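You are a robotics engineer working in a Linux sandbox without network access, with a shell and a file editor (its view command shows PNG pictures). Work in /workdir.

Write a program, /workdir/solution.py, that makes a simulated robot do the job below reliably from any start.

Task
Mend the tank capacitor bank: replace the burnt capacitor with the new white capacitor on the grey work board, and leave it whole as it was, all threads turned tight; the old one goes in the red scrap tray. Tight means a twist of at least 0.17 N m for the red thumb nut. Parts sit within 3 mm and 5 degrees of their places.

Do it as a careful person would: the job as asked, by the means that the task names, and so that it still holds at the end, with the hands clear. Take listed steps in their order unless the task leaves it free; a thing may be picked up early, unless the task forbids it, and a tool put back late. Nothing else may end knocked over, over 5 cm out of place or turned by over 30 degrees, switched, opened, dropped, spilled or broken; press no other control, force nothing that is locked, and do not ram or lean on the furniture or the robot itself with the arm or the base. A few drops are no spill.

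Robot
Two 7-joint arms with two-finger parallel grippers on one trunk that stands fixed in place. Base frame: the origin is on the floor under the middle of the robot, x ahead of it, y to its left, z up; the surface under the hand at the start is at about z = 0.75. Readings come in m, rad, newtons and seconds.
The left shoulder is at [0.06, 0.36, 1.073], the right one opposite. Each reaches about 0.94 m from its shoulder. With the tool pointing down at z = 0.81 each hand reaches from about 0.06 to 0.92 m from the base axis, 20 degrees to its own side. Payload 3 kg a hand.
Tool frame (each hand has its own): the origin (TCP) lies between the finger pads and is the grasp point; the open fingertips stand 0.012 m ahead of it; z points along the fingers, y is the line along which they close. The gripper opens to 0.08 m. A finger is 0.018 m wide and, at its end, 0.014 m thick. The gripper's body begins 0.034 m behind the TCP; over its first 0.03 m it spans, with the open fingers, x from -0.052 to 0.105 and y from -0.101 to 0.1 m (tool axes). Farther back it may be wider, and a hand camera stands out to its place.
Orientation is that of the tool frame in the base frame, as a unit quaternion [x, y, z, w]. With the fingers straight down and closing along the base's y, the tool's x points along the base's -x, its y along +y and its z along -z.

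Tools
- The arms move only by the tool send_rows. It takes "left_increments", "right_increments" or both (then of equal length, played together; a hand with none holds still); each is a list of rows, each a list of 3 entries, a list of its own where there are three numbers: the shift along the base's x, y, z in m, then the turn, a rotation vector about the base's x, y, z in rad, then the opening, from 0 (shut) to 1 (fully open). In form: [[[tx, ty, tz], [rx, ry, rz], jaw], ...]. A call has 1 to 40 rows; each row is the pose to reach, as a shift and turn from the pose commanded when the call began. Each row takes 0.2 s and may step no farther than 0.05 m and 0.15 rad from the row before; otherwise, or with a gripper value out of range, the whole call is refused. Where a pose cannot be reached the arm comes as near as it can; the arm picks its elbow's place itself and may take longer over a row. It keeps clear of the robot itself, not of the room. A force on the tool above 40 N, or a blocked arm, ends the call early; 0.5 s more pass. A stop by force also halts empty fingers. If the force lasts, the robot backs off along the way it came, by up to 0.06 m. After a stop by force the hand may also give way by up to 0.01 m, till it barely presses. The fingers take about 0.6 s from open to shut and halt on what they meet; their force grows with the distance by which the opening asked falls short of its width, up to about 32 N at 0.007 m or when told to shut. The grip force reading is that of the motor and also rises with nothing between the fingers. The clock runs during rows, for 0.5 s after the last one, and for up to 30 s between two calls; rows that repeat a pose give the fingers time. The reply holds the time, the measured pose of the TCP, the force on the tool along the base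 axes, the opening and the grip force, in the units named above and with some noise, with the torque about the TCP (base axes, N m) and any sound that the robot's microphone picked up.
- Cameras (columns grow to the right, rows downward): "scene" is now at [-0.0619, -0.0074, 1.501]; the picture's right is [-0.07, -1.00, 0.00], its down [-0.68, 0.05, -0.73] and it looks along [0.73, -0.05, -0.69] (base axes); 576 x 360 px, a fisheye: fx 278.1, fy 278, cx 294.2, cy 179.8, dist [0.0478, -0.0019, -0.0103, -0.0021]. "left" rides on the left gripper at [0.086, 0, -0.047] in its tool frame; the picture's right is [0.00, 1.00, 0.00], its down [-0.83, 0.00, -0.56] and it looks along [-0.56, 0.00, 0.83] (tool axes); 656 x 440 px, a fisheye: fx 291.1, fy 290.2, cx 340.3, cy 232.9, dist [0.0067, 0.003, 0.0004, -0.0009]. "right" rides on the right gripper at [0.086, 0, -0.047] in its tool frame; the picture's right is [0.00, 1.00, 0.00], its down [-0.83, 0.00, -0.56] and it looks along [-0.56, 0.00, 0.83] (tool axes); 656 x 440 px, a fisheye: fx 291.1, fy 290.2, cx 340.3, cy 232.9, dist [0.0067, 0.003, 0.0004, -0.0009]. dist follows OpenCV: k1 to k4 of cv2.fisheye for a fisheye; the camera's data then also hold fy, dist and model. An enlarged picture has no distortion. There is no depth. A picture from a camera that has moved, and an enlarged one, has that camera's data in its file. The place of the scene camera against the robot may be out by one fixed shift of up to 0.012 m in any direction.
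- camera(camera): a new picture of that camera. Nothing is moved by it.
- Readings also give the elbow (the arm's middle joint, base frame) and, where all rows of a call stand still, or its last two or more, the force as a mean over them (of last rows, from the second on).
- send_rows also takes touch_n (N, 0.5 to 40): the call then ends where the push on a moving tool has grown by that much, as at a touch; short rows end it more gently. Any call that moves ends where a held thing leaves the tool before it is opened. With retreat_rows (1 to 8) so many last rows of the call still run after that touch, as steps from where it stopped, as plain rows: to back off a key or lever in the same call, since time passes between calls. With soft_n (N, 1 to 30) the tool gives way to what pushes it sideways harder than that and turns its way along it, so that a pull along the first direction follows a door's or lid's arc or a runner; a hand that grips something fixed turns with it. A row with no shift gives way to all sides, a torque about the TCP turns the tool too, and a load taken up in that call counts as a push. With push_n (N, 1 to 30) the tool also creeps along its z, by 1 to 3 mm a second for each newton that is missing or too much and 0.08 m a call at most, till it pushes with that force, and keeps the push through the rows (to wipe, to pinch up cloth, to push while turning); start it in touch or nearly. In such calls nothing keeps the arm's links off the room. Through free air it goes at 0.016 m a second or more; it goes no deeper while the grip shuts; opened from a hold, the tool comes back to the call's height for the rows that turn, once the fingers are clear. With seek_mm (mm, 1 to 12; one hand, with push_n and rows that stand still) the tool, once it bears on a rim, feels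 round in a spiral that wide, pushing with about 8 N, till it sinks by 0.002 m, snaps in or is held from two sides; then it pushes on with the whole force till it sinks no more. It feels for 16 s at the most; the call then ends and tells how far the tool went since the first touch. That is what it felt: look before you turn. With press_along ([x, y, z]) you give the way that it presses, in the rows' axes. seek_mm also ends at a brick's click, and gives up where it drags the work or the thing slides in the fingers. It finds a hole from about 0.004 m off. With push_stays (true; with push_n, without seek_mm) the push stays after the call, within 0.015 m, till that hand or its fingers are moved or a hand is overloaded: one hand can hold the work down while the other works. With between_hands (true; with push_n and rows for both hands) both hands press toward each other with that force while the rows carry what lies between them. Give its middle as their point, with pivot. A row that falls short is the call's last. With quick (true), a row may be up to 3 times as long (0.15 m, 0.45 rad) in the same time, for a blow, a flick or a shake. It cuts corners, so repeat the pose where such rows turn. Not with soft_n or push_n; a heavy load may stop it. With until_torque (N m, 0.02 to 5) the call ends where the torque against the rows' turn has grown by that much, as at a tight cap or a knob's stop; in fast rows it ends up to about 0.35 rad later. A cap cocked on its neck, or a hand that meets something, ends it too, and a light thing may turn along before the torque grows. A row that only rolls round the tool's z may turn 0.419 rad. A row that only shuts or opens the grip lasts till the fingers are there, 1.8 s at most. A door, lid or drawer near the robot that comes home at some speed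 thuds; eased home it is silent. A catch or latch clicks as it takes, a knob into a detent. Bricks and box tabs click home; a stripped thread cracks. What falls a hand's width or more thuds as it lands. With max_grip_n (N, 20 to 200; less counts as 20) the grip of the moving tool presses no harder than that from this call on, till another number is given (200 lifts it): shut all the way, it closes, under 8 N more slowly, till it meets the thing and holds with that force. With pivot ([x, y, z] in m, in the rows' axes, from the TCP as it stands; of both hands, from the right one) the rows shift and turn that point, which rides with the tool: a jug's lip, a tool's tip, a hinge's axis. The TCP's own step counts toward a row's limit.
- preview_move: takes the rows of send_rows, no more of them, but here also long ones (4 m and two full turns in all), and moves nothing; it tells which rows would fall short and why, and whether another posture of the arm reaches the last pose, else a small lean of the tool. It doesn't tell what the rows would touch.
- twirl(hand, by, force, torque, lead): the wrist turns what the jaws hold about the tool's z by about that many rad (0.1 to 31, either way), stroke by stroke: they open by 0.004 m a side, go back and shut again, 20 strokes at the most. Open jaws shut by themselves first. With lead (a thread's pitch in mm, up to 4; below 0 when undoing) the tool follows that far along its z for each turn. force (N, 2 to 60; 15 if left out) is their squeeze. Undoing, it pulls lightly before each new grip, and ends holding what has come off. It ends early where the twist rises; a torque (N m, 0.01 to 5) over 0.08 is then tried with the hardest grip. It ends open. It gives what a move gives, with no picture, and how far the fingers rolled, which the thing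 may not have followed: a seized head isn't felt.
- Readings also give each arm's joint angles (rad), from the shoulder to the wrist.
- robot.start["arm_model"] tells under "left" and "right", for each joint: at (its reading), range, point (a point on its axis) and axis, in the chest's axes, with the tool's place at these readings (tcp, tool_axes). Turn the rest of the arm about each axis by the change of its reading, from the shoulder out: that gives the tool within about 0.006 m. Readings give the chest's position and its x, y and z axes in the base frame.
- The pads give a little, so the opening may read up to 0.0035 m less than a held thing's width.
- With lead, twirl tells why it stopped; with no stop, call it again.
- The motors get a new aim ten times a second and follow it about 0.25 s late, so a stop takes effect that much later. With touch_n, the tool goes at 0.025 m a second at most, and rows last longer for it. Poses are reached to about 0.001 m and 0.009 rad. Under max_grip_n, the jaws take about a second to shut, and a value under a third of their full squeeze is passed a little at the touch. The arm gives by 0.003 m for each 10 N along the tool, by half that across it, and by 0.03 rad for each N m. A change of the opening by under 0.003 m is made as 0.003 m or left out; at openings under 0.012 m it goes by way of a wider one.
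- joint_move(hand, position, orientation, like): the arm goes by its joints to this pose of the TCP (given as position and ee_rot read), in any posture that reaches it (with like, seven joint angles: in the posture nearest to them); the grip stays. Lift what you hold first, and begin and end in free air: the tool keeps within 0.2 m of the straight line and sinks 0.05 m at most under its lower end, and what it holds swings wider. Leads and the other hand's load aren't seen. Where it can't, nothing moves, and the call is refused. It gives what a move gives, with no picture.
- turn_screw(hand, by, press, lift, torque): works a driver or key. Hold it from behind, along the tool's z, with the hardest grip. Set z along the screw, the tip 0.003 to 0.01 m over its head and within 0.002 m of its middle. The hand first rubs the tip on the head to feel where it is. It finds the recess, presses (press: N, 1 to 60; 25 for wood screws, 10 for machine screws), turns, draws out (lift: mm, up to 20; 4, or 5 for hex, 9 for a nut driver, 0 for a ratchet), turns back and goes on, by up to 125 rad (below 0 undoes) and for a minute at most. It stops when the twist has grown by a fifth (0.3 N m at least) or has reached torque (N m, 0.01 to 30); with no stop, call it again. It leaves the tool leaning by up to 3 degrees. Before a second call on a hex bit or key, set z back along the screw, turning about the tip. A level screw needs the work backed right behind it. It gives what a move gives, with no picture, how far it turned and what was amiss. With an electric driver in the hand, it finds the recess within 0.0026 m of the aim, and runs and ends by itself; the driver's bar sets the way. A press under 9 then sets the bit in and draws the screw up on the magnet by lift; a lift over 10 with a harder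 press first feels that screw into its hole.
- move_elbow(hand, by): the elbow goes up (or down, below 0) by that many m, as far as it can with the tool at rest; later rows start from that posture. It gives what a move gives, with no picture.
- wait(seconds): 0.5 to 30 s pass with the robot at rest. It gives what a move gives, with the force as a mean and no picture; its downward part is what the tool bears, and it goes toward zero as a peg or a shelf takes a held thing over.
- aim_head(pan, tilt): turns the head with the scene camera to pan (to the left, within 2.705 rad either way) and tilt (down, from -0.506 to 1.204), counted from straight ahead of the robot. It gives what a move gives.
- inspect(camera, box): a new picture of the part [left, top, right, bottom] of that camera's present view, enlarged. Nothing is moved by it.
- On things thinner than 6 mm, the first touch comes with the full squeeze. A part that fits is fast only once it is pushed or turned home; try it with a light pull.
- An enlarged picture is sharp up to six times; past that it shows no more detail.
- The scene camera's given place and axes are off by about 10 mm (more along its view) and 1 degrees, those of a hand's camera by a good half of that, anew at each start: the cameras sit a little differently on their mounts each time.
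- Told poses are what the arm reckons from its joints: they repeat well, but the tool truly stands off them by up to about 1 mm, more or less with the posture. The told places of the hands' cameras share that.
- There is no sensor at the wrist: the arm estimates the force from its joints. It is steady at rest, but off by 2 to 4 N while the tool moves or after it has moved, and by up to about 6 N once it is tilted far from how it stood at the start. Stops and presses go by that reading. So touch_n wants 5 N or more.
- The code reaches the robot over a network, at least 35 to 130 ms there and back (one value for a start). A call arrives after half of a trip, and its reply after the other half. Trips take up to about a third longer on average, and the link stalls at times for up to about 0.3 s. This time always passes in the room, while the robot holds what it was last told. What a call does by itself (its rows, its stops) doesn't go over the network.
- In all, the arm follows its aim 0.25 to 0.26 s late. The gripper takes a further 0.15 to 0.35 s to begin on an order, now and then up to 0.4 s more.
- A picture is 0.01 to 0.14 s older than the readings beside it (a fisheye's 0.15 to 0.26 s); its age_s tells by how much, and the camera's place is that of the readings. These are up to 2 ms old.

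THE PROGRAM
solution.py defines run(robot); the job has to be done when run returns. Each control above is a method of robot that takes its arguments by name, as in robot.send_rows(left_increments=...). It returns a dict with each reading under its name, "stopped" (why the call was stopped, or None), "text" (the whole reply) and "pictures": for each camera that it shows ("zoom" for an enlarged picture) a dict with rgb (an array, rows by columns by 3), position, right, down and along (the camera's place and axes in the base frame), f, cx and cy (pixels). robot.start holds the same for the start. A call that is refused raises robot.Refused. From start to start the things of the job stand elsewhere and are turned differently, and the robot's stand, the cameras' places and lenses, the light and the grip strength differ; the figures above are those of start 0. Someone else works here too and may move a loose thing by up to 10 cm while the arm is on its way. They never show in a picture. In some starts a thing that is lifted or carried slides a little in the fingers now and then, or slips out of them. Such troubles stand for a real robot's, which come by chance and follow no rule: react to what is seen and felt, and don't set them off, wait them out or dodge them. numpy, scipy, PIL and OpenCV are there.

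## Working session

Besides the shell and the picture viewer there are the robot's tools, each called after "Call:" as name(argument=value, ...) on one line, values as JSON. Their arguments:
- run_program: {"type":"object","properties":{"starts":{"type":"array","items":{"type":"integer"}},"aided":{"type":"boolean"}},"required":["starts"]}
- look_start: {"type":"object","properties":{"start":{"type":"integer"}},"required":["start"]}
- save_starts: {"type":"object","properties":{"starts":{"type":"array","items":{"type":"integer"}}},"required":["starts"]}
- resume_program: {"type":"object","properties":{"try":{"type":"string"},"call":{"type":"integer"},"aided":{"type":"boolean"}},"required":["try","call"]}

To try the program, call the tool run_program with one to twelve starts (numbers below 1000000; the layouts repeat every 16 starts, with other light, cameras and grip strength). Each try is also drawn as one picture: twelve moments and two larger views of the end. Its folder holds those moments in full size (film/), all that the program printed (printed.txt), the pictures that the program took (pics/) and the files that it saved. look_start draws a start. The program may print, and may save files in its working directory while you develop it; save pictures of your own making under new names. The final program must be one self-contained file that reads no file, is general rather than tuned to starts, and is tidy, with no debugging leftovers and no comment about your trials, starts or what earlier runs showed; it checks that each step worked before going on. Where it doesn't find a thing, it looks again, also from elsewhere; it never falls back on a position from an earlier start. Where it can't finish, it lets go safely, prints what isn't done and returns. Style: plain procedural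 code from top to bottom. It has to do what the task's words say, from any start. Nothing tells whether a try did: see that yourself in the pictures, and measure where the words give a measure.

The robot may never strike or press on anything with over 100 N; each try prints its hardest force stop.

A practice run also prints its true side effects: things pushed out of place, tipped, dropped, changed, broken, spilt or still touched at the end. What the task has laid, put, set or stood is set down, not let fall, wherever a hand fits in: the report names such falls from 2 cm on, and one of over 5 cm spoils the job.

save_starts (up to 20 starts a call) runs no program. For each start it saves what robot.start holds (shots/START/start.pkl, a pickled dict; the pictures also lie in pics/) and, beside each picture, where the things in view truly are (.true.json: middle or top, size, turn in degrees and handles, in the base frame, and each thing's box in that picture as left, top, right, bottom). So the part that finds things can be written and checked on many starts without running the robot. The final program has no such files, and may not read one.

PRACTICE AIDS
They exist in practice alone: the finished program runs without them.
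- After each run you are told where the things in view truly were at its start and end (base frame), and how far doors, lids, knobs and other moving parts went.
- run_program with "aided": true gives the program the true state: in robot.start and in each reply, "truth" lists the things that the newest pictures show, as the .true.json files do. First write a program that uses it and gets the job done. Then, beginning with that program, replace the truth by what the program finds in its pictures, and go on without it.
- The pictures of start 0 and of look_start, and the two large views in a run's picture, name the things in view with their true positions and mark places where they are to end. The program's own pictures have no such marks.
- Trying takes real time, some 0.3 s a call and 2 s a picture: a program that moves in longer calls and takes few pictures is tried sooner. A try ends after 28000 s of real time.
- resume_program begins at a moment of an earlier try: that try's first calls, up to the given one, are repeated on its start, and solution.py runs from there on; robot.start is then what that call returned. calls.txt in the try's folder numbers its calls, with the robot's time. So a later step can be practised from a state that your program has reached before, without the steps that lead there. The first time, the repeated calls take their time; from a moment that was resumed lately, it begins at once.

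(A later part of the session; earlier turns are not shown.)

Call:
run_program(starts=[104,105,106,107,108,109,110,111,112,113,114,115])

```text
start 104: the program ran to its end; ended at 744 s after 331 calls; force stops 0; side effects: none; picture: runs/054_start104/film.png
truly, at the start (base frame, m): white capacitor middle [0.802, 0.095, 0.796], turned -135.0 degrees; white capacitor middle [0.776, 0.069, 0.796], turned -135.0 degrees; white capacitor middle [0.654, -0.026, 0.782], turned 121.0 degrees; white capacitor middle [0.725, 0.018, 0.796], turned -135.0 degrees; copper bus bar middle [0.764, 0.057, 0.824], turned -135.0 degrees; blue spacer sleeve middle [0.704, -0.003, 0.828], turned -135.0 degrees; yellow guard middle [0.764, 0.057, 0.846], turned -135.0 degrees; red thumb nut middle [0.823, 0.116, 0.847], turned -135.0 degrees; red thumb nut middle [0.704, -0.003, 0.847], turned -135.0 degrees; burnt capacitor middle [0.751, 0.044, 0.796], turned -135.0 degrees; red scrap tray top [0.559, -0.099, 0.76], turned -135.0 degrees; red scrap tray middle [0.559, -0.099, 0.77], turned -135.0 degrees; capacitor bank base middle [0.764, 0.057, 0.806], turned -135.0 degrees; grey work board middle [0.764, 0.057, 0.758], turned -135.0 degrees; tank bank leaflet middle [0.827, -0.184, 0.883], turned -135.0 degrees
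truly, at the end (base frame, m): white capacitor middle [0.802, 0.098, 0.796], turned -134.0 degrees; white capacitor middle [0.777, 0.072, 0.796], turned -134.0 degrees; white capacitor middle [0.752, 0.046, 0.796], turned 31.0 degrees; white capacitor middle [0.727, 0.02, 0.796], turned -134.0 degrees; copper bus bar middle [0.764, 0.06, 0.824], turned -133.0 degrees; blue spacer sleeve middle [0.823, 0.12, 0.828], turned -179.0 degrees; blue spacer sleeve middle [0.706, -0.001, 0.828], turned -173.0 degrees; yellow guard middle [0.765, 0.059, 0.846], turned -134.0 degrees; red thumb nut middle [0.822, 0.119, 0.847], turned 100.0 degrees; red thumb nut middle [0.706, -0.002, 0.847], turned 48.0 degrees; burnt capacitor middle [0.561, -0.099, 0.786], turned -75.0 degrees; red scrap tray top [0.559, -0.099, 0.76], turned -135.0 degrees; capacitor bank base middle [0.764, 0.059, 0.806], turned -134.0 degrees; grey work board middle [0.764, 0.057, 0.758], turned -135.0 degrees; tank bank leaflet middle [0.827, -0.184, 0.883], turned -135.0 degrees; red scrap tray middle [0.559, -0.099, 0.77], turned -135.0 degrees
truly, parts that move: bench supply current limit knob turns from 0 (shut) to 270 (open) degrees: 135 at the start, 135 to 135 on the way, 135 at the end; bench supply voltage knob turns from 0 (shut) to 270 (open) degrees: 0 at the start, 0 to 0 on the way, 0 at the end
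The bank is mended.

start 105: the program ran to its end; ended at 843 s after 379 calls; force stops 0; side effects: none; picture: runs/054_start105/film.png
truly, at the start (base frame, m): white capacitor middle [0.802, 0.095, 0.796], turned -135.0 degrees; white capacitor middle [0.776, 0.069, 0.796], turned -135.0 degrees; white capacitor middle [0.643, -0.027, 0.782], turned 134.0 degrees; white capacitor middle [0.725, 0.019, 0.796], turned -135.0 degrees; copper bus bar middle [0.764, 0.057, 0.824], turned -135.0 degrees; blue spacer sleeve middle [0.823, 0.116, 0.828], turned -135.0 degrees; blue spacer sleeve middle [0.704, -0.003, 0.828], turned -135.0 degrees; yellow guard middle [0.764, 0.057, 0.846], turned -135.0 degrees; red thumb nut middle [0.823, 0.116, 0.847], turned -135.0 degrees; red thumb nut middle [0.704, -0.003, 0.847], turned -135.0 degrees; burnt capacitor middle [0.751, 0.044, 0.796], turned -135.0 degrees; red scrap tray top [0.559, -0.099, 0.76], turned -135.0 degrees; red scrap tray middle [0.559, -0.099, 0.77], turned -135.0 degrees; tank bank leaflet middle [0.827, -0.183, 0.883], turned -135.0 degrees; capacitor bank base middle [0.764, 0.057, 0.806], turned -135.0 degrees; grey work board middle [0.764, 0.057, 0.758], turned -135.0 degrees
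truly, at the end (base frame, m): white capacitor middle [0.804, 0.097, 0.796], turned -135.0 degrees; white capacitor middle [0.778, 0.071, 0.796], turned -135.0 degrees; white capacitor middle [0.752, 0.046, 0.796], turned 59.0 degrees; white capacitor middle [0.728, 0.02, 0.796], turned -136.0 degrees; copper bus bar middle [0.766, 0.058, 0.824], turned -135.0 degrees; blue spacer sleeve middle [0.825, 0.117, 0.828], turned -179.0 degrees; blue spacer sleeve middle [0.706, -0.001, 0.828], turned -180.0 degrees; yellow guard middle [0.766, 0.058, 0.846], turned -135.0 degrees; red thumb nut middle [0.825, 0.118, 0.847], turned 93.0 degrees; red thumb nut middle [0.706, -0.001, 0.847], turned 51.0 degrees; burnt capacitor middle [0.554, -0.115, 0.786], turned 107.0 degrees; red scrap tray top [0.559, -0.099, 0.76], turned -135.0 degrees; capacitor bank base middle [0.765, 0.058, 0.806], turned -135.0 degrees; grey work board middle [0.764, 0.057, 0.758], turned -135.0 degrees; tank bank leaflet middle [0.827, -0.183, 0.883], turned -135.0 degrees; red scrap tray middle [0.559, -0.099, 0.77], turned -135.0 degrees
truly, parts that move: bench supply current limit knob turns from 0 (shut) to 270 (open) degrees: 135 at the start, 135 to 135 on the way, 135 at the end; bench supply voltage knob turns from 0 (shut) to 270 (open) degrees: 0 at the start, 0 to 0 on the way, 0 at the end
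Looking for the burnt capacitor again: it slipped out of the fingers.
Looking for the nut 2 again: it slipped out of the fingers.
The bank is mended.

start 106: the program ran to its end; ended at 748 s after 334 calls; force stops 0; side effects: none; picture: runs/054_start106/film.png
truly, at the start (base frame, m): white capacitor middle [0.802, 0.095, 0.796], turned -135.0 degrees; white capacitor middle [0.776, 0.069, 0.796], turned -135.0 degrees; white capacitor middle [0.752, 0.147, 0.782], turned 106.0 degrees; white capacitor middle [0.725, 0.018, 0.796], turned -135.0 degrees; copper bus bar middle [0.764, 0.057, 0.824], turned -135.0 degrees; blue spacer sleeve middle [0.823, 0.116, 0.828], turned -135.0 degrees; blue spacer sleeve middle [0.704, -0.003, 0.828], turned -135.0 degrees; yellow guard middle [0.764, 0.057, 0.846], turned -135.0 degrees; red thumb nut middle [0.823, 0.116, 0.847], turned -135.0 degrees; red thumb nut middle [0.704, -0.003, 0.847], turned -135.0 degrees; burnt capacitor middle [0.751, 0.044, 0.796], turned -135.0 degrees; red scrap tray top [0.559, -0.099, 0.76], turned -135.0 degrees; tank bank leaflet middle [0.821, -0.193, 0.883], turned -136.0 degrees; red scrap tray middle [0.559, -0.099, 0.77], turned -135.0 degrees; capacitor bank base middle [0.764, 0.057, 0.806], turned -135.0 degrees; grey work board middle [0.764, 0.057, 0.758], turned -135.0 degrees
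truly, at the end (base frame, m): white capacitor middle [0.804, 0.096, 0.796], turned -135.0 degrees; white capacitor middle [0.778, 0.071, 0.796], turned -135.0 degrees; white capacitor middle [0.753, 0.046, 0.796], turned 45.0 degrees; white capacitor middle [0.727, 0.02, 0.796], turned -135.0 degrees; copper bus bar middle [0.765, 0.058, 0.824], turned -135.0 degrees; blue spacer sleeve middle [0.825, 0.117, 0.828], turned 177.0 degrees; blue spacer sleeve middle [0.706, -0.001, 0.828], turned 177.0 degrees; yellow guard middle [0.766, 0.058, 0.846], turned -136.0 degrees; red thumb nut middle [0.825, 0.117, 0.847], turned 53.0 degrees; red thumb nut middle [0.705, -0.001, 0.847], turned 53.0 degrees; burnt capacitor middle [0.56, -0.1, 0.786], turned -75.0 degrees; red scrap tray top [0.559, -0.099, 0.76], turned -135.0 degrees; capacitor bank base middle [0.765, 0.058, 0.806], turned -135.0 degrees; grey work board middle [0.764, 0.056, 0.758], turned -135.0 degrees; tank bank leaflet middle [0.821, -0.193, 0.883], turned -136.0 degrees; red scrap tray middle [0.559, -0.099, 0.77], turned -135.0 degrees
truly, parts that move: bench supply voltage knob turns from 0 (shut) to 270 (open) degrees: 0 at the start, 0 to 0 on the way, 0 at the end
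The bank is mended.

start 107: the program ran to its end; ended at 765 s after 322 calls; force stops 0; side effects: none; picture: runs/054_start107/film.png
truly, at the start (base frame, m): white capacitor middle [0.802, 0.095, 0.796], turned -135.0 degrees; white capacitor middle [0.776, 0.069, 0.796], turned -135.0 degrees; white capacitor middle [0.709, 0.117, 0.782], turned -99.0 degrees; white capacitor middle [0.725, 0.019, 0.796], turned -135.0 degrees; copper bus bar middle [0.764, 0.057, 0.824], turned -135.0 degrees; blue spacer sleeve middle [0.823, 0.116, 0.828], turned -135.0 degrees; blue spacer sleeve middle [0.704, -0.003, 0.828], turned -135.0 degrees; yellow guard middle [0.764, 0.057, 0.846], turned -135.0 degrees; red thumb nut middle [0.823, 0.116, 0.847], turned -135.0 degrees; red thumb nut middle [0.704, -0.003, 0.847], turned -135.0 degrees; burnt capacitor middle [0.751, 0.044, 0.796], turned -135.0 degrees; red scrap tray top [0.559, -0.099, 0.76], turned -135.0 degrees; tank bank leaflet middle [0.817, -0.196, 0.883], turned -137.0 degrees; red scrap tray middle [0.559, -0.099, 0.77], turned -135.0 degrees; capacitor bank base middle [0.764, 0.057, 0.806], turned -135.0 degrees; grey work board middle [0.764, 0.057, 0.758], turned -135.0 degrees
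truly, at the end (base frame, m): white capacitor middle [0.8, 0.097, 0.796], turned -135.0 degrees; white capacitor middle [0.775, 0.071, 0.796], turned -135.0 degrees; white capacitor middle [0.75, 0.046, 0.796], turned -23.0 degrees; white capacitor middle [0.724, 0.02, 0.796], turned -135.0 degrees; copper bus bar middle [0.763, 0.059, 0.824], turned -135.0 degrees; blue spacer sleeve middle [0.821, 0.118, 0.828], turned 150.0 degrees; blue spacer sleeve middle [0.703, -0.002, 0.828], turned 179.0 degrees; yellow guard middle [0.762, 0.058, 0.846], turned -135.0 degrees; red thumb nut middle [0.821, 0.118, 0.847], turned 54.0 degrees; red thumb nut middle [0.703, -0.001, 0.847], turned 80.0 degrees; burnt capacitor middle [0.559, -0.1, 0.786], turned 165.0 degrees; red scrap tray top [0.559, -0.099, 0.76], turned -135.0 degrees; capacitor bank base middle [0.762, 0.059, 0.806], turned -135.0 degrees; grey work board middle [0.764, 0.057, 0.758], turned -135.0 degrees; tank bank leaflet middle [0.817, -0.196, 0.883], turned -137.0 degrees; red scrap tray middle [0.559, -0.099, 0.77], turned -135.0 degrees
truly, parts that move: bench supply current limit knob turns from 0 (shut) to 270 (open) degrees: 135 at the start, 135 to 135 on the way, 135 at the end
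The bank is mended.

start 108: the program ran to its end; ended at 726 s after 310 calls; force stops 0; side effects: none; picture: runs/054_start108/film.png
truly, at the start (base frame, m): white capacitor middle [0.802, 0.095, 0.796], turned -135.0 degrees; white capacitor middle [0.776, 0.069, 0.796], turned -135.0 degrees; white capacitor middle [0.664, 0.057, 0.782], turned 66.0 degrees; white capacitor middle [0.725, 0.019, 0.796], turned -135.0 degrees; copper bus bar middle [0.764, 0.057, 0.824], turned -135.0 degrees; blue spacer sleeve middle [0.704, -0.003, 0.828], turned -135.0 degrees; yellow guard middle [0.764, 0.057, 0.846], turned -135.0 degrees; red thumb nut middle [0.823, 0.116, 0.847], turned -135.0 degrees; red thumb nut middle [0.704, -0.003, 0.847], turned -135.0 degrees; burnt capacitor middle [0.751, 0.044, 0.796], turned -135.0 degrees; red scrap tray top [0.595, -0.057, 0.76], turned -18.0 degrees; tank bank leaflet middle [0.827, -0.183, 0.883], turned -135.0 degrees; red scrap tray middle [0.595, -0.057, 0.77], turned -18.0 degrees; gate transformer board middle [0.838, -0.444, 0.764], turned 40.0 degrees; capacitor bank base middle [0.764, 0.057, 0.806], turned -135.0 degrees
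truly, at the end (base frame, m): white capacitor middle [0.803, 0.097, 0.796], turned -134.0 degrees; white capacitor middle [0.778, 0.071, 0.796], turned -134.0 degrees; white capacitor middle [0.754, 0.045, 0.796], turned 8.0 degrees; white capacitor middle [0.728, 0.019, 0.796], turned -134.0 degrees; copper bus bar middle [0.766, 0.059, 0.824], turned -134.0 degrees; blue spacer sleeve middle [0.824, 0.119, 0.828], turned -173.0 degrees; blue spacer sleeve middle [0.707, -0.002, 0.828], turned 179.0 degrees; yellow guard middle [0.766, 0.059, 0.846], turned -134.0 degrees; red thumb nut middle [0.824, 0.119, 0.847], turned 67.0 degrees; red thumb nut middle [0.707, -0.002, 0.847], turned 60.0 degrees; burnt capacitor middle [0.598, -0.058, 0.786], turned -78.0 degrees; red scrap tray top [0.595, -0.058, 0.76], turned -18.0 degrees; capacitor bank base middle [0.765, 0.058, 0.806], turned -134.0 degrees; grey work board middle [0.764, 0.056, 0.758], turned -135.0 degrees; red scrap tray middle [0.595, -0.058, 0.77], turned -18.0 degrees; tank bank leaflet middle [0.827, -0.183, 0.883], turned -135.0 degrees
The bank is mended.

start 109: the program ran to its end; ended at 775 s after 326 calls; force stops 0; side effects: none; picture: runs/054_start109/film.png
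truly, at the start (base frame, m): white capacitor middle [0.802, 0.095, 0.796], turned -135.0 degrees; white capacitor middle [0.776, 0.069, 0.796], turned -135.0 degrees; white capacitor middle [0.615, 0.004, 0.782], turned -35.0 degrees; white capacitor middle [0.725, 0.019, 0.796], turned -135.0 degrees; copper bus bar middle [0.764, 0.057, 0.824], turned -135.0 degrees; blue spacer sleeve middle [0.704, -0.003, 0.828], turned -135.0 degrees; yellow guard middle [0.764, 0.057, 0.846], turned -135.0 degrees; red thumb nut middle [0.823, 0.116, 0.847], turned -135.0 degrees; red thumb nut middle [0.704, -0.003, 0.847], turned -135.0 degrees; burnt capacitor middle [0.751, 0.044, 0.796], turned -135.0 degrees; red scrap tray top [0.559, -0.099, 0.76], turned -135.0 degrees; tank bank leaflet middle [0.827, -0.183, 0.883], turned -135.0 degrees; red scrap tray middle [0.559, -0.099, 0.77], turned -135.0 degrees
truly, at the end (base frame, m): white capacitor middle [0.802, 0.098, 0.796], turned -136.0 degrees; white capacitor middle [0.776, 0.073, 0.796], turned -136.0 degrees; white capacitor middle [0.75, 0.047, 0.796], turned -96.0 degrees; white capacitor middle [0.725, 0.022, 0.796], turned -136.0 degrees; copper bus bar middle [0.764, 0.059, 0.824], turned -136.0 degrees; blue spacer sleeve middle [0.703, 0.001, 0.828], turned 157.0 degrees; yellow guard middle [0.763, 0.06, 0.846], turned -136.0 degrees; red thumb nut middle [0.823, 0.118, 0.847], turned 55.0 degrees; red thumb nut middle [0.703, 0.001, 0.847], turned 24.0 degrees; burnt capacitor middle [0.56, -0.099, 0.786], turned -75.0 degrees; red scrap tray top [0.559, -0.099, 0.76], turned -135.0 degrees; capacitor bank base middle [0.763, 0.06, 0.806], turned -136.0 degrees; grey work board middle [0.764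, 0.057, 0.758], turned -135.0 degrees; tank bank leaflet middle [0.827, -0.183, 0.883], turned -135.0 degrees; red scrap tray middle [0.559, -0.099, 0.77], turned -135.0 degrees; supply lead plug middle [0.98, 0.032, 0.753], turned -135.0 degrees
The bank is mended.

start 110: the program ran to its end; ended at 741 s after 337 calls; force stops 0; side effects: none; picture: runs/054_start110/film.png
truly, at the start (base frame, m): white capacitor middle [0.802, 0.095, 0.796], turned -135.0 degrees; white capacitor middle [0.776, 0.069, 0.796], turned -135.0 degrees; white capacitor middle [0.744, -0.086, 0.782], turned -149.0 degrees; white capacitor middle [0.725, 0.019, 0.796], turned -135.0 degrees; copper bus bar middle [0.764, 0.057, 0.824], turned -135.0 degrees; blue spacer sleeve middle [0.823, 0.116, 0.828], turned -135.0 degrees; blue spacer sleeve middle [0.704, -0.003, 0.828], turned -135.0 degrees; yellow guard middle [0.764, 0.057, 0.846], turned -135.0 degrees; red thumb nut middle [0.823, 0.116, 0.847], turned -135.0 degrees; red thumb nut middle [0.704, -0.003, 0.847], turned -135.0 degrees; burnt capacitor middle [0.751, 0.044, 0.796], turned -135.0 degrees; red scrap tray top [0.622, -0.136, 0.76], turned -46.0 degrees; tank bank leaflet middle [0.827, -0.183, 0.883], turned -135.0 degrees; red scrap tray middle [0.622, -0.136, 0.77], turned -46.0 degrees; gate transformer board middle [0.838, -0.444, 0.764], turned 40.0 degrees; pulse rate knob middle [0.865, -0.499, 0.762], turned to 0.0 degrees (shut 0.0, open 270.0)
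truly, at the end (base frame, m): white capacitor middle [0.803, 0.098, 0.796], turned -135.0 degrees; white capacitor middle [0.778, 0.072, 0.796], turned -135.0 degrees; white capacitor middle [0.752, 0.047, 0.796], turned -73.0 degrees; white capacitor middle [0.727, 0.021, 0.796], turned -135.0 degrees; copper bus bar middle [0.765, 0.059, 0.824], turned -135.0 degrees; blue spacer sleeve middle [0.823, 0.118, 0.828], turned -160.0 degrees; blue spacer sleeve middle [0.705, 0.0, 0.828], turned 179.0 degrees; yellow guard middle [0.765, 0.059, 0.846], turned -135.0 degrees; red thumb nut middle [0.824, 0.119, 0.847], turned 100.0 degrees; red thumb nut middle [0.705, 0.0, 0.847], turned 46.0 degrees; burnt capacitor middle [0.623, -0.136, 0.786], turned -75.0 degrees; red scrap tray top [0.623, -0.135, 0.76], turned -46.0 degrees; capacitor bank base middle [0.765, 0.059, 0.806], turned -135.0 degrees; grey work board middle [0.764, 0.057, 0.758], turned -135.0 degrees; tank bank leaflet middle [0.827, -0.183, 0.883], turned -135.0 degrees; red scrap tray middle [0.623, -0.135, 0.77], turned -46.0 degrees
truly, parts that move: pulse rate knob turns from 0 (shut) to 270 (open) degrees: 0 at the start, 0 to 0 on the way, 0 at the end
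Looking for the sleeve 2 again: it slipped out of the fingers.
The bank is mended.

start 111: the program ran to its end; ended at 781 s after 332 calls; force stops 0; side effects: none; picture: runs/054_start111/film.png
truly, at the start (base frame, m): white capacitor middle [0.802, 0.095, 0.796], turned -135.0 degrees; white capacitor middle [0.776, 0.069, 0.796], turned -135.0 degrees; white capacitor middle [0.689, -0.124, 0.782], turned 26.0 degrees; white capacitor middle [0.725, 0.019, 0.796], turned -135.0 degrees; copper bus bar middle [0.764, 0.057, 0.824], turned -135.0 degrees; blue spacer sleeve middle [0.823, 0.116, 0.828], turned -135.0 degrees; blue spacer sleeve middle [0.704, -0.003, 0.828], turned -135.0 degrees; yellow guard middle [0.764, 0.057, 0.846], turned -135.0 degrees; red thumb nut middle [0.823, 0.116, 0.847], turned -135.0 degrees; red thumb nut middle [0.704, -0.003, 0.847], turned -135.0 degrees; burnt capacitor middle [0.751, 0.044, 0.796], turned -135.0 degrees; red scrap tray top [0.559, -0.099, 0.76], turned -135.0 degrees; red scrap tray middle [0.559, -0.099, 0.77], turned -135.0 degrees; tank bank leaflet middle [0.827, -0.183, 0.883], turned -135.0 degrees; capacitor bank base middle [0.764, 0.057, 0.806], turned -135.0 degrees; grey work board middle [0.764, 0.057, 0.758], turned -135.0 degrees
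truly, at the end (base frame, m): white capacitor middle [0.8, 0.097, 0.796], turned -135.0 degrees; white capacitor middle [0.775, 0.072, 0.796], turned -135.0 degrees; white capacitor middle [0.749, 0.046, 0.796], turned -30.0 degrees; white capacitor middle [0.725, 0.021, 0.796], turned -135.0 degrees; copper bus bar middle [0.762, 0.059, 0.824], turned -135.0 degrees; blue spacer sleeve middle [0.821, 0.118, 0.828], turned 179.0 degrees; blue spacer sleeve middle [0.703, -0.001, 0.828], turned -180.0 degrees; yellow guard middle [0.763, 0.058, 0.846], turned -135.0 degrees; red thumb nut middle [0.821, 0.118, 0.847], turned 102.0 degrees; red thumb nut middle [0.703, -0.001, 0.847], turned 26.0 degrees; burnt capacitor middle [0.559, -0.099, 0.786], turned -79.0 degrees; red scrap tray top [0.559, -0.099, 0.76], turned -135.0 degrees; capacitor bank base middle [0.762, 0.059, 0.806], turned -135.0 degrees; grey work board middle [0.764, 0.057, 0.758], turned -135.0 degrees; tank bank leaflet middle [0.827, -0.183, 0.883], turned -135.0 degrees; red scrap tray middle [0.559, -0.099, 0.77], turned -135.0 degrees
truly, parts that move: bench supply voltage knob turns from 0 (shut) to 270 (open) degrees: 0 at the start, 0 to 0 on the way, 0 at the end
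Looking for the guard again: it slipped out of the fingers.
The bank is mended.

start 112: the program ran to its end; ended at 818 s after 328 calls; force stops 0; side effects: none; picture: runs/054_start112/film.png
truly, at the start (base frame, m): white capacitor middle [0.802, 0.095, 0.796], turned -135.0 degrees; white capacitor middle [0.776, 0.069, 0.796], turned -135.0 degrees; white capacitor middle [0.697, 0.091, 0.782], turned -169.0 degrees; white capacitor middle [0.725, 0.018, 0.796], turned -135.0 degrees; copper bus bar middle [0.764, 0.057, 0.824], turned -135.0 degrees; blue spacer sleeve middle [0.823, 0.116, 0.828], turned -135.0 degrees; blue spacer sleeve middle [0.704, -0.003, 0.828], turned -135.0 degrees; yellow guard middle [0.764, 0.057, 0.846], turned -135.0 degrees; red thumb nut middle [0.823, 0.116, 0.847], turned -135.0 degrees; red thumb nut middle [0.704, -0.003, 0.847], turned -135.0 degrees; burnt capacitor middle [0.751, 0.044, 0.796], turned -135.0 degrees; red scrap tray top [0.641, -0.112, 0.76], turned -99.0 degrees; red scrap tray middle [0.641, -0.112, 0.77], turned -99.0 degrees; tank bank leaflet middle [0.827, -0.184, 0.883], turned -135.0 degrees; capacitor bank base middle [0.764, 0.057, 0.806], turned -135.0 degrees
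truly, at the end (base frame, m): white capacitor middle [0.804, 0.095, 0.796], turned -135.0 degrees; white capacitor middle [0.778, 0.07, 0.796], turned -136.0 degrees; white capacitor middle [0.752, 0.044, 0.796], turned 130.0 degrees; white capacitor middle [0.727, 0.019, 0.796], turned -135.0 degrees; copper bus bar middle [0.766, 0.057, 0.824], turned -135.0 degrees; blue spacer sleeve middle [0.824, 0.116, 0.828], turned 180.0 degrees; blue spacer sleeve middle [0.706, -0.002, 0.828], turned 179.0 degrees; yellow guard middle [0.766, 0.057, 0.846], turned -136.0 degrees; red thumb nut middle [0.825, 0.116, 0.847], turned 97.0 degrees; red thumb nut middle [0.705, -0.002, 0.847], turned 26.0 degrees; burnt capacitor middle [0.642, -0.111, 0.786], turned -75.0 degrees; red scrap tray top [0.641, -0.112, 0.76], turned -99.0 degrees; capacitor bank base middle [0.765, 0.057, 0.806], turned -135.0 degrees; grey work board middle [0.764, 0.057, 0.758], turned -135.0 degrees; red scrap tray middle [0.641, -0.112, 0.77], turned -99.0 degrees; tank bank leaflet middle [0.827, -0.184, 0.883], turned -135.0 degrees
truly, parts that move: bench supply voltage knob turns from 0 (shut) to 270 (open) degrees: 0 at the start, 0 to 0 on the way, 0 at the end
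The bank is mended.

start 113: the program ran to its end; ended at 768 s after 327 calls; force stops 0; side effects: none; picture: runs/054_start113/film.png
truly, at the start (base frame, m): white capacitor middle [0.802, 0.095, 0.796], turned -135.0 degrees; white capacitor middle [0.776, 0.069, 0.796], turned -135.0 degrees; white capacitor middle [0.83, 0.013, 0.782], turned -85.0 degrees; white capacitor middle [0.725, 0.019, 0.796], turned -135.0 degrees; copper bus bar middle [0.764, 0.057, 0.824], turned -135.0 degrees; blue spacer sleeve middle [0.823, 0.116, 0.828], turned -135.0 degrees; blue spacer sleeve middle [0.704, -0.003, 0.828], turned -135.0 degrees; yellow guard middle [0.764, 0.057, 0.846], turned -135.0 degrees; red thumb nut middle [0.823, 0.116, 0.847], turned -135.0 degrees; red thumb nut middle [0.704, -0.003, 0.847], turned -135.0 degrees; burnt capacitor middle [0.751, 0.044, 0.796], turned -135.0 degrees; red scrap tray top [0.559, -0.099, 0.76], turned -135.0 degrees; red scrap tray middle [0.559, -0.099, 0.77], turned -135.0 degrees; tank bank leaflet middle [0.83, -0.187, 0.883], turned -136.0 degrees; capacitor bank base middle [0.764, 0.057, 0.806], turned -135.0 degrees; grey work board middle [0.764, 0.057, 0.758], turned -135.0 degrees
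truly, at the end (base frame, m): white capacitor middle [0.8, 0.097, 0.796], turned -135.0 degrees; white capacitor middle [0.774, 0.071, 0.796], turned -135.0 degrees; white capacitor middle [0.75, 0.045, 0.796], turned -143.0 degrees; white capacitor middle [0.724, 0.02, 0.796], turned -135.0 degrees; copper bus bar middle [0.762, 0.058, 0.824], turned -134.0 degrees; blue spacer sleeve middle [0.821, 0.118, 0.828], turned -169.0 degrees; blue spacer sleeve middle [0.704, -0.002, 0.828], turned -175.0 degrees; yellow guard middle [0.762, 0.058, 0.846], turned -135.0 degrees; red thumb nut middle [0.821, 0.119, 0.847], turned 101.0 degrees; red thumb nut middle [0.703, -0.001, 0.847], turned 86.0 degrees; burnt capacitor middle [0.559, -0.1, 0.786], turned 164.0 degrees; red scrap tray top [0.559, -0.1, 0.76], turned -135.0 degrees; capacitor bank base middle [0.762, 0.059, 0.806], turned -134.0 degrees; grey work board middle [0.764, 0.056, 0.758], turned -135.0 degrees; tank bank leaflet middle [0.83, -0.187, 0.883], turned -136.0 degrees; red scrap tray middle [0.559, -0.1, 0.77], turned -135.0 degrees
truly, parts that move: bench supply voltage knob turns from 0 (shut) to 270 (open) degrees: 0 at the start, 0 to 0 on the way, 0 at the end; bench supply current limit knob turns from 0 (shut) to 270 (open) degrees: 135 at the start, 135 to 135 on the way, 135 at the end
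The bank is mended.

start 114: the program ran to its end; ended at 745 s after 335 calls; force stops 0; side effects: none; picture: runs/054_start114/film.png
truly, at the start (base frame, m): white capacitor middle [0.802, 0.095, 0.796], turned -135.0 degrees; white capacitor middle [0.776, 0.069, 0.796], turned -135.0 degrees; white capacitor middle [0.667, -0.073, 0.782], turned 123.0 degrees; white capacitor middle [0.725, 0.019, 0.796], turned -135.0 degrees; copper bus bar middle [0.764, 0.057, 0.824], turned -135.0 degrees; blue spacer sleeve middle [0.823, 0.116, 0.828], turned -135.0 degrees; blue spacer sleeve middle [0.704, -0.003, 0.828], turned -135.0 degrees; yellow guard middle [0.764, 0.057, 0.846], turned -135.0 degrees; red thumb nut middle [0.823, 0.116, 0.847], turned -135.0 degrees; red thumb nut middle [0.704, -0.003, 0.847], turned -135.0 degrees; burnt capacitor middle [0.751, 0.044, 0.796], turned -135.0 degrees; red scrap tray top [0.559, -0.099, 0.76], turned -135.0 degrees; tank bank leaflet middle [0.827, -0.183, 0.883], turned -135.0 degrees; red scrap tray middle [0.559, -0.099, 0.77], turned -135.0 degrees; gate transformer board middle [0.838, -0.444, 0.764], turned 40.0 degrees; capacitor bank base middle [0.764, 0.057, 0.806], turned -135.0 degrees
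truly, at the end (base frame, m): white capacitor middle [0.804, 0.096, 0.796], turned -136.0 degrees; white capacitor middle [0.778, 0.071, 0.796], turned -136.0 degrees; white capacitor middle [0.753, 0.046, 0.796], turned -147.0 degrees; white capacitor middle [0.727, 0.021, 0.796], turned -135.0 degrees; copper bus bar middle [0.765, 0.059, 0.824], turned -135.0 degrees; blue spacer sleeve middle [0.825, 0.118, 0.828], turned 179.0 degrees; blue spacer sleeve middle [0.706, 0.0, 0.828], turned -180.0 degrees; yellow guard middle [0.766, 0.059, 0.846], turned -136.0 degrees; red thumb nut middle [0.825, 0.118, 0.847], turned 100.0 degrees; red thumb nut middle [0.705, 0.0, 0.847], turned -12.0 degrees; burnt capacitor middle [0.559, -0.1, 0.786], turned -78.0 degrees; red scrap tray top [0.559, -0.099, 0.76], turned -135.0 degrees; capacitor bank base middle [0.765, 0.059, 0.806], turned -135.0 degrees; grey work board middle [0.764, 0.056, 0.758], turned -135.0 degrees; tank bank leaflet middle [0.827, -0.183, 0.883], turned -135.0 degrees; red scrap tray middle [0.559, -0.099, 0.77], turned -135.0 degrees
truly, parts that move: bench supply voltage knob turns from 0 (shut) to 270 (open) degrees: 0 at the start, 0 to 0 on the way, 0 at the end
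The bank is mended.

start 115: the program ran to its end; ended at 720 s after 319 calls; force stops 0; side effects: none; picture: runs/054_start115/film.png
truly, at the start (base frame, m): white capacitor middle [0.802, 0.095, 0.796], turned -135.0 degrees; white capacitor middle [0.776, 0.069, 0.796], turned -135.0 degrees; white capacitor middle [0.645, -0.123, 0.782], turned 136.0 degrees; white capacitor middle [0.725, 0.019, 0.796], turned -135.0 degrees; copper bus bar middle [0.764, 0.057, 0.824], turned -135.0 degrees; blue spacer sleeve middle [0.704, -0.003, 0.828], turned -135.0 degrees; yellow guard middle [0.764, 0.057, 0.846], turned -135.0 degrees; red thumb nut middle [0.823, 0.116, 0.847], turned -135.0 degrees; red thumb nut middle [0.704, -0.003, 0.847], turned -135.0 degrees; burnt capacitor middle [0.751, 0.044, 0.796], turned -135.0 degrees; red scrap tray top [0.559, -0.099, 0.76], turned -135.0 degrees; red scrap tray middle [0.559, -0.099, 0.77], turned -135.0 degrees; tank bank leaflet middle [0.827, -0.183, 0.883], turned -135.0 degrees; capacitor bank base middle [0.764, 0.057, 0.806], turned -135.0 degrees; grey work board middle [0.764, 0.057, 0.758], turned -135.0 degrees
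truly, at the end (base frame, m): white capacitor middle [0.802, 0.096, 0.796], turned -135.0 degrees; white capacitor middle [0.776, 0.071, 0.796], turned -135.0 degrees; white capacitor middle [0.751, 0.045, 0.796], turned 76.0 degrees; white capacitor middle [0.725, 0.021, 0.796], turned -135.0 degrees; copper bus bar middle [0.764, 0.06, 0.824], turned -135.0 degrees; blue spacer sleeve middle [0.823, 0.118, 0.828], turned 177.0 degrees; blue spacer sleeve middle [0.703, 0.0, 0.828], turned 179.0 degrees; yellow guard middle [0.764, 0.058, 0.846], turned -136.0 degrees; red thumb nut middle [0.823, 0.117, 0.847], turned 98.0 degrees; red thumb nut middle [0.704, -0.001, 0.847], turned 45.0 degrees; burnt capacitor middle [0.56, -0.099, 0.786], turned 165.0 degrees; red scrap tray top [0.559, -0.099, 0.76], turned -135.0 degrees; capacitor bank base middle [0.763, 0.058, 0.806], turned -135.0 degrees; grey work board middle [0.764, 0.057, 0.758], turned -135.0 degrees; tank bank leaflet middle [0.827, -0.183, 0.883], turned -135.0 degrees; red scrap tray middle [0.559, -0.099, 0.77], turned -135.0 degrees
truly, parts that move: bench supply current limit knob turns from 0 (shut) to 270 (open) degrees: 135 at the start, 135 to 135 on the way, 135 at the end; bench supply voltage knob turns from 0 (shut) to 270 (open) degrees: 0 at the start, 0 to 0 on the way, 0 at the end
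The bank is mended.
```

```bash
cd /workdir && cmp solution.py pure.py && md5sum solution.py && wc -l solution.py && python3 -m py_compile solution.py && echo ok && ls runs | tail -15 && ls runs/054_start109
```

```text
9bdb36bc75bebfbacf991ae759adec31  solution.py
1665 solution.py
ok
051_start1
052_start1
053_start1
054_start104
054_start105
054_start106
054_start107
054_start108
054_start109
054_start110
054_start111
054_start112
054_start113
054_start114
054_start115
calls.txt
film
film.png
pics
printed.txt
solution.py
```

```bash
cd /workdir && grep -n -i -E "open\(|pickle|truth|np\.load|imwrite|\.save\(|start [0-9]|trial|earlier run|debug|TODO" solution.py | head -30; sed -n 1,60p solution.py
```

```text
1115:    trial = dict(thing, pose=guess)
1116:    resting, resting_share = search(trial, pictures, 0.06, fallen=True)
1117:    askew, askew_share = search(trial, pictures, 0.06, fallen=True, freedom=ANYHOW)
"""Replaces the burnt capacitor of the tank capacitor bank, working with the left arm.

Every part is modelled as a few convex solids. Their outlines are fitted to the hand camera's
pictures, and grips, resting places and paths are planned on a height map of that model.
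Poses are 4 x 4 matrices in the base frame. The bank and the board have x along their length,
y toward the robot and z = 0 on top of the board.
"""
import re
from functools import lru_cache
from itertools import chain, product

import cv2
import numpy as np
from numpy.linalg import inv, norm
from scipy.spatial.transform import Rotation

UP = np.array([0.0, 0.0, 1.0])
FINGERS_DOWN = np.diag([-1.0, 1.0, -1.0])
LEFT_SHOULDER = np.array([0.06, 0.36, 1.073])
RIGHT_HAND_REST = np.array([0.42, -0.36, 1.10])
ARM_LENGTH = 0.717         # from the shoulder to the wrist
WRIST_SWEEP = 5.4          # how far the wrist can roll, rad
TURNS_OF_THE_WRIST = np.array(sorted(range(-12, 12), key=abs)) * np.pi / 12
FULL_OPENING = 0.08
FINGERTIP = 0.012          # how far the fingertips stand ahead of the tool's origin
FINGER_ROOM = 0.012        # how much wider than a part the fingers open
MARGIN = 0.0012            # least room between the hand and anything else
ROOMS = {7: 0.0, 4: 0.1, 2: 0.3, 0: 0.5}   # millimetres to spare sideways, and what so few cost a plan
TABLE_HEIGHT = 0.75
MAP_CORNER = np.array([0.0, -0.8])
MAP_CELLS = (1600, 1400)   # rows along y and columns along x, a millimetre each

BOARD_THICKNESS = 0.006
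STUDS = (-0.084, 0.084)
CUPS = (-0.054, -0.018, 0.018, 0.054)
CAPACITOR_SEAT, BAR_SEAT, SLEEVE_SEAT, GUARD_SEAT, NUT_SEAT = 0.014, 0.060, 0.063, 0.081, 0.0848
NUT_START = NUT_SEAT + 0.006   # where a nut rests on the beginning of the thread
THREAD_PITCH = 0.001
LEAD_PER_RAD = THREAD_PITCH / (2 * np.pi)
SHORT_STROKE = 1.3         # enough to take a snug nut to the twist at which the pads slip, rad
NUT_PRESS = 0.0012         # how far the hand presses a nut down while turning it on
NUT_TORQUE = 0.23          # with a margin over the 0.17 N m asked for
OPEN_GROUND = (-0.19, 0.138)   # in the board's frame: where a toppled part is easiest to grip anew
STEEP = 0.45               # a hand that has to lean more than this cannot feel a part onto its seat
WORK_AREA = ((-0.35, -0.115), (0.35, 0.21))   # in the board's frame: where things are searched for
OVERSHOOT = 0.008          # how far below its expected rest a part is felt for
LONGEST_SLIDE = 0.016      # how far a part can slide in the fingers and still be held
SEAT_OFFSETS = ((0, 0), (-0.0014, 0), (0.0014, 0), (0, 0.0012), (0, -0.0012), (-0.0028, 0), (0.0028, 0))

# For each colour: its hue and the span round it in degrees, and the saturations where it begins and is full.
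HUES = {"red": (0, 10, 0.25, 0.4), "yellow": (51, 12, 0.35, 0.5), "blue": (-132, 28, 0.14, 0.26),
        "brown": (14, 22, 0.12, 0.25), "tan": (37, 7, 0.22, 0.3)}
FAINT, SEEN, SURE = 0.35, 0.5, 0.7   # shares of an outline found in a picture
# How far a fit may be expected to shift and turn its subject: x, y, z in m, then about x, y, z in rad.
ON_SURFACE = (0.01, 0.01, 0, 0, 0, 0.2)
ANYHOW = (0.01, 0.01, 0.01, 0.3, 0.3, 0.3)
IN_FINGERS = (0, 0, 0.005, 0, 0, 0)
ALONG_STUD = (0.0002, 0.0002, 0.01, 0, 0, 0)
CAMERA_PLAY = (0.0006, 0.0006, 0.0012, 0.0012, 0.0012, 0.0012)
```

View /workdir/runs/054_start109/film.png

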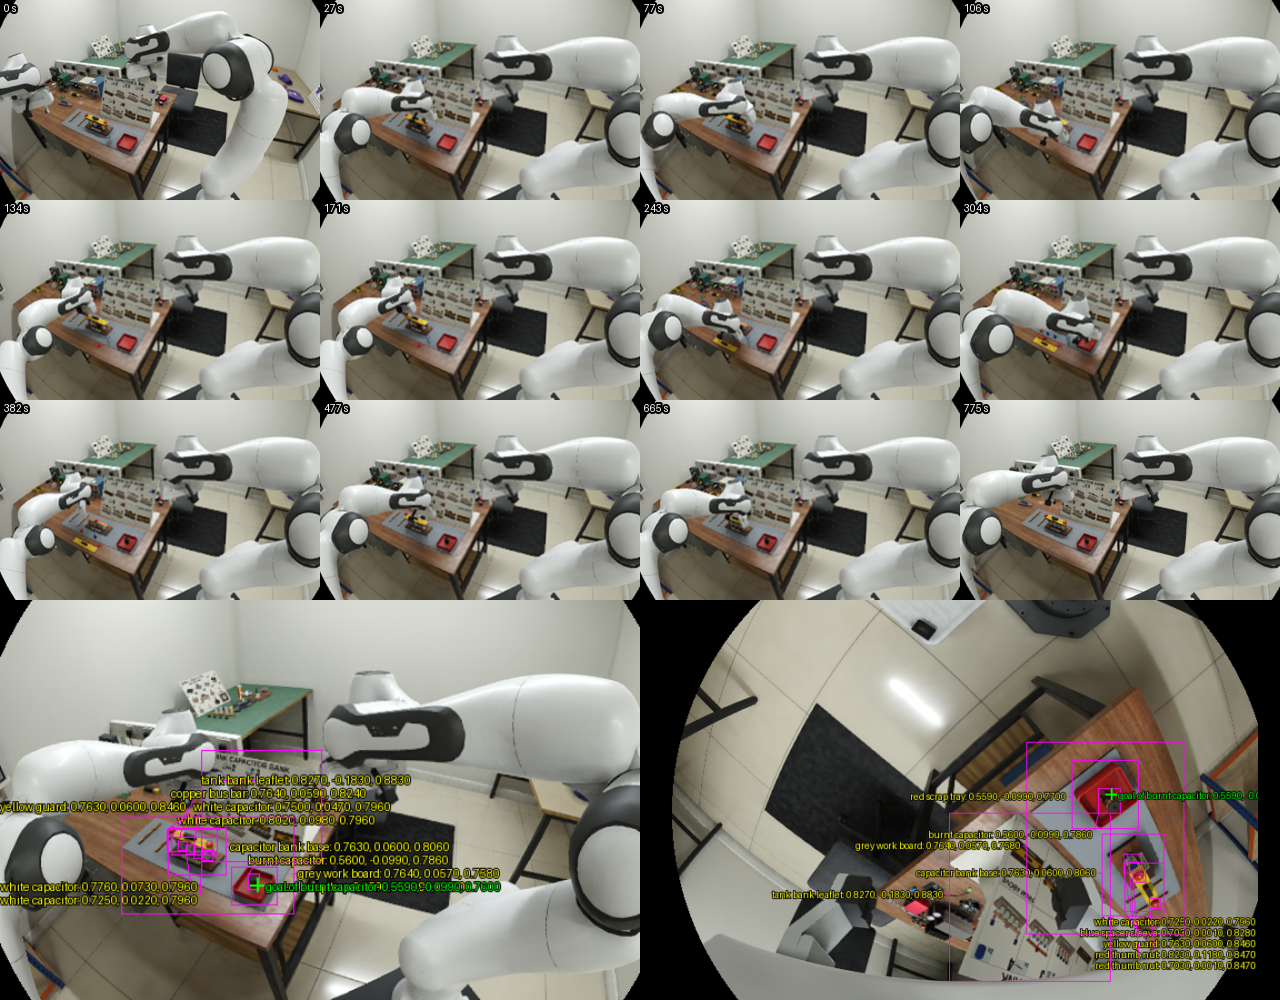

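```bash
cd /workdir && for s in 104 105 106 107 108 109 110 111 112 113 114 115; do echo "== $s"; cmp runs/054_start$s/solution.py solution.py; cat runs/054_start$s/printed.txt | tail -12; done
```

```text
== 104
The bank is mended.
== 105
Looking for the burnt capacitor again: it slipped out of the fingers.
Looking for the nut 2 again: it slipped out of the fingers.
The bank is mended.
== 106
The bank is mended.
== 107
The bank is mended.
== 108
The bank is mended.
== 109
The bank is mended.
== 110
Looking for the sleeve 2 again: it slipped out of the fingers.
The bank is mended.
== 111
Looking for the guard again: it slipped out of the fingers.
The bank is mended.
== 112
The bank is mended.
== 113
The bank is mended.
== 114
The bank is mended.
== 115
The bank is mended.
```

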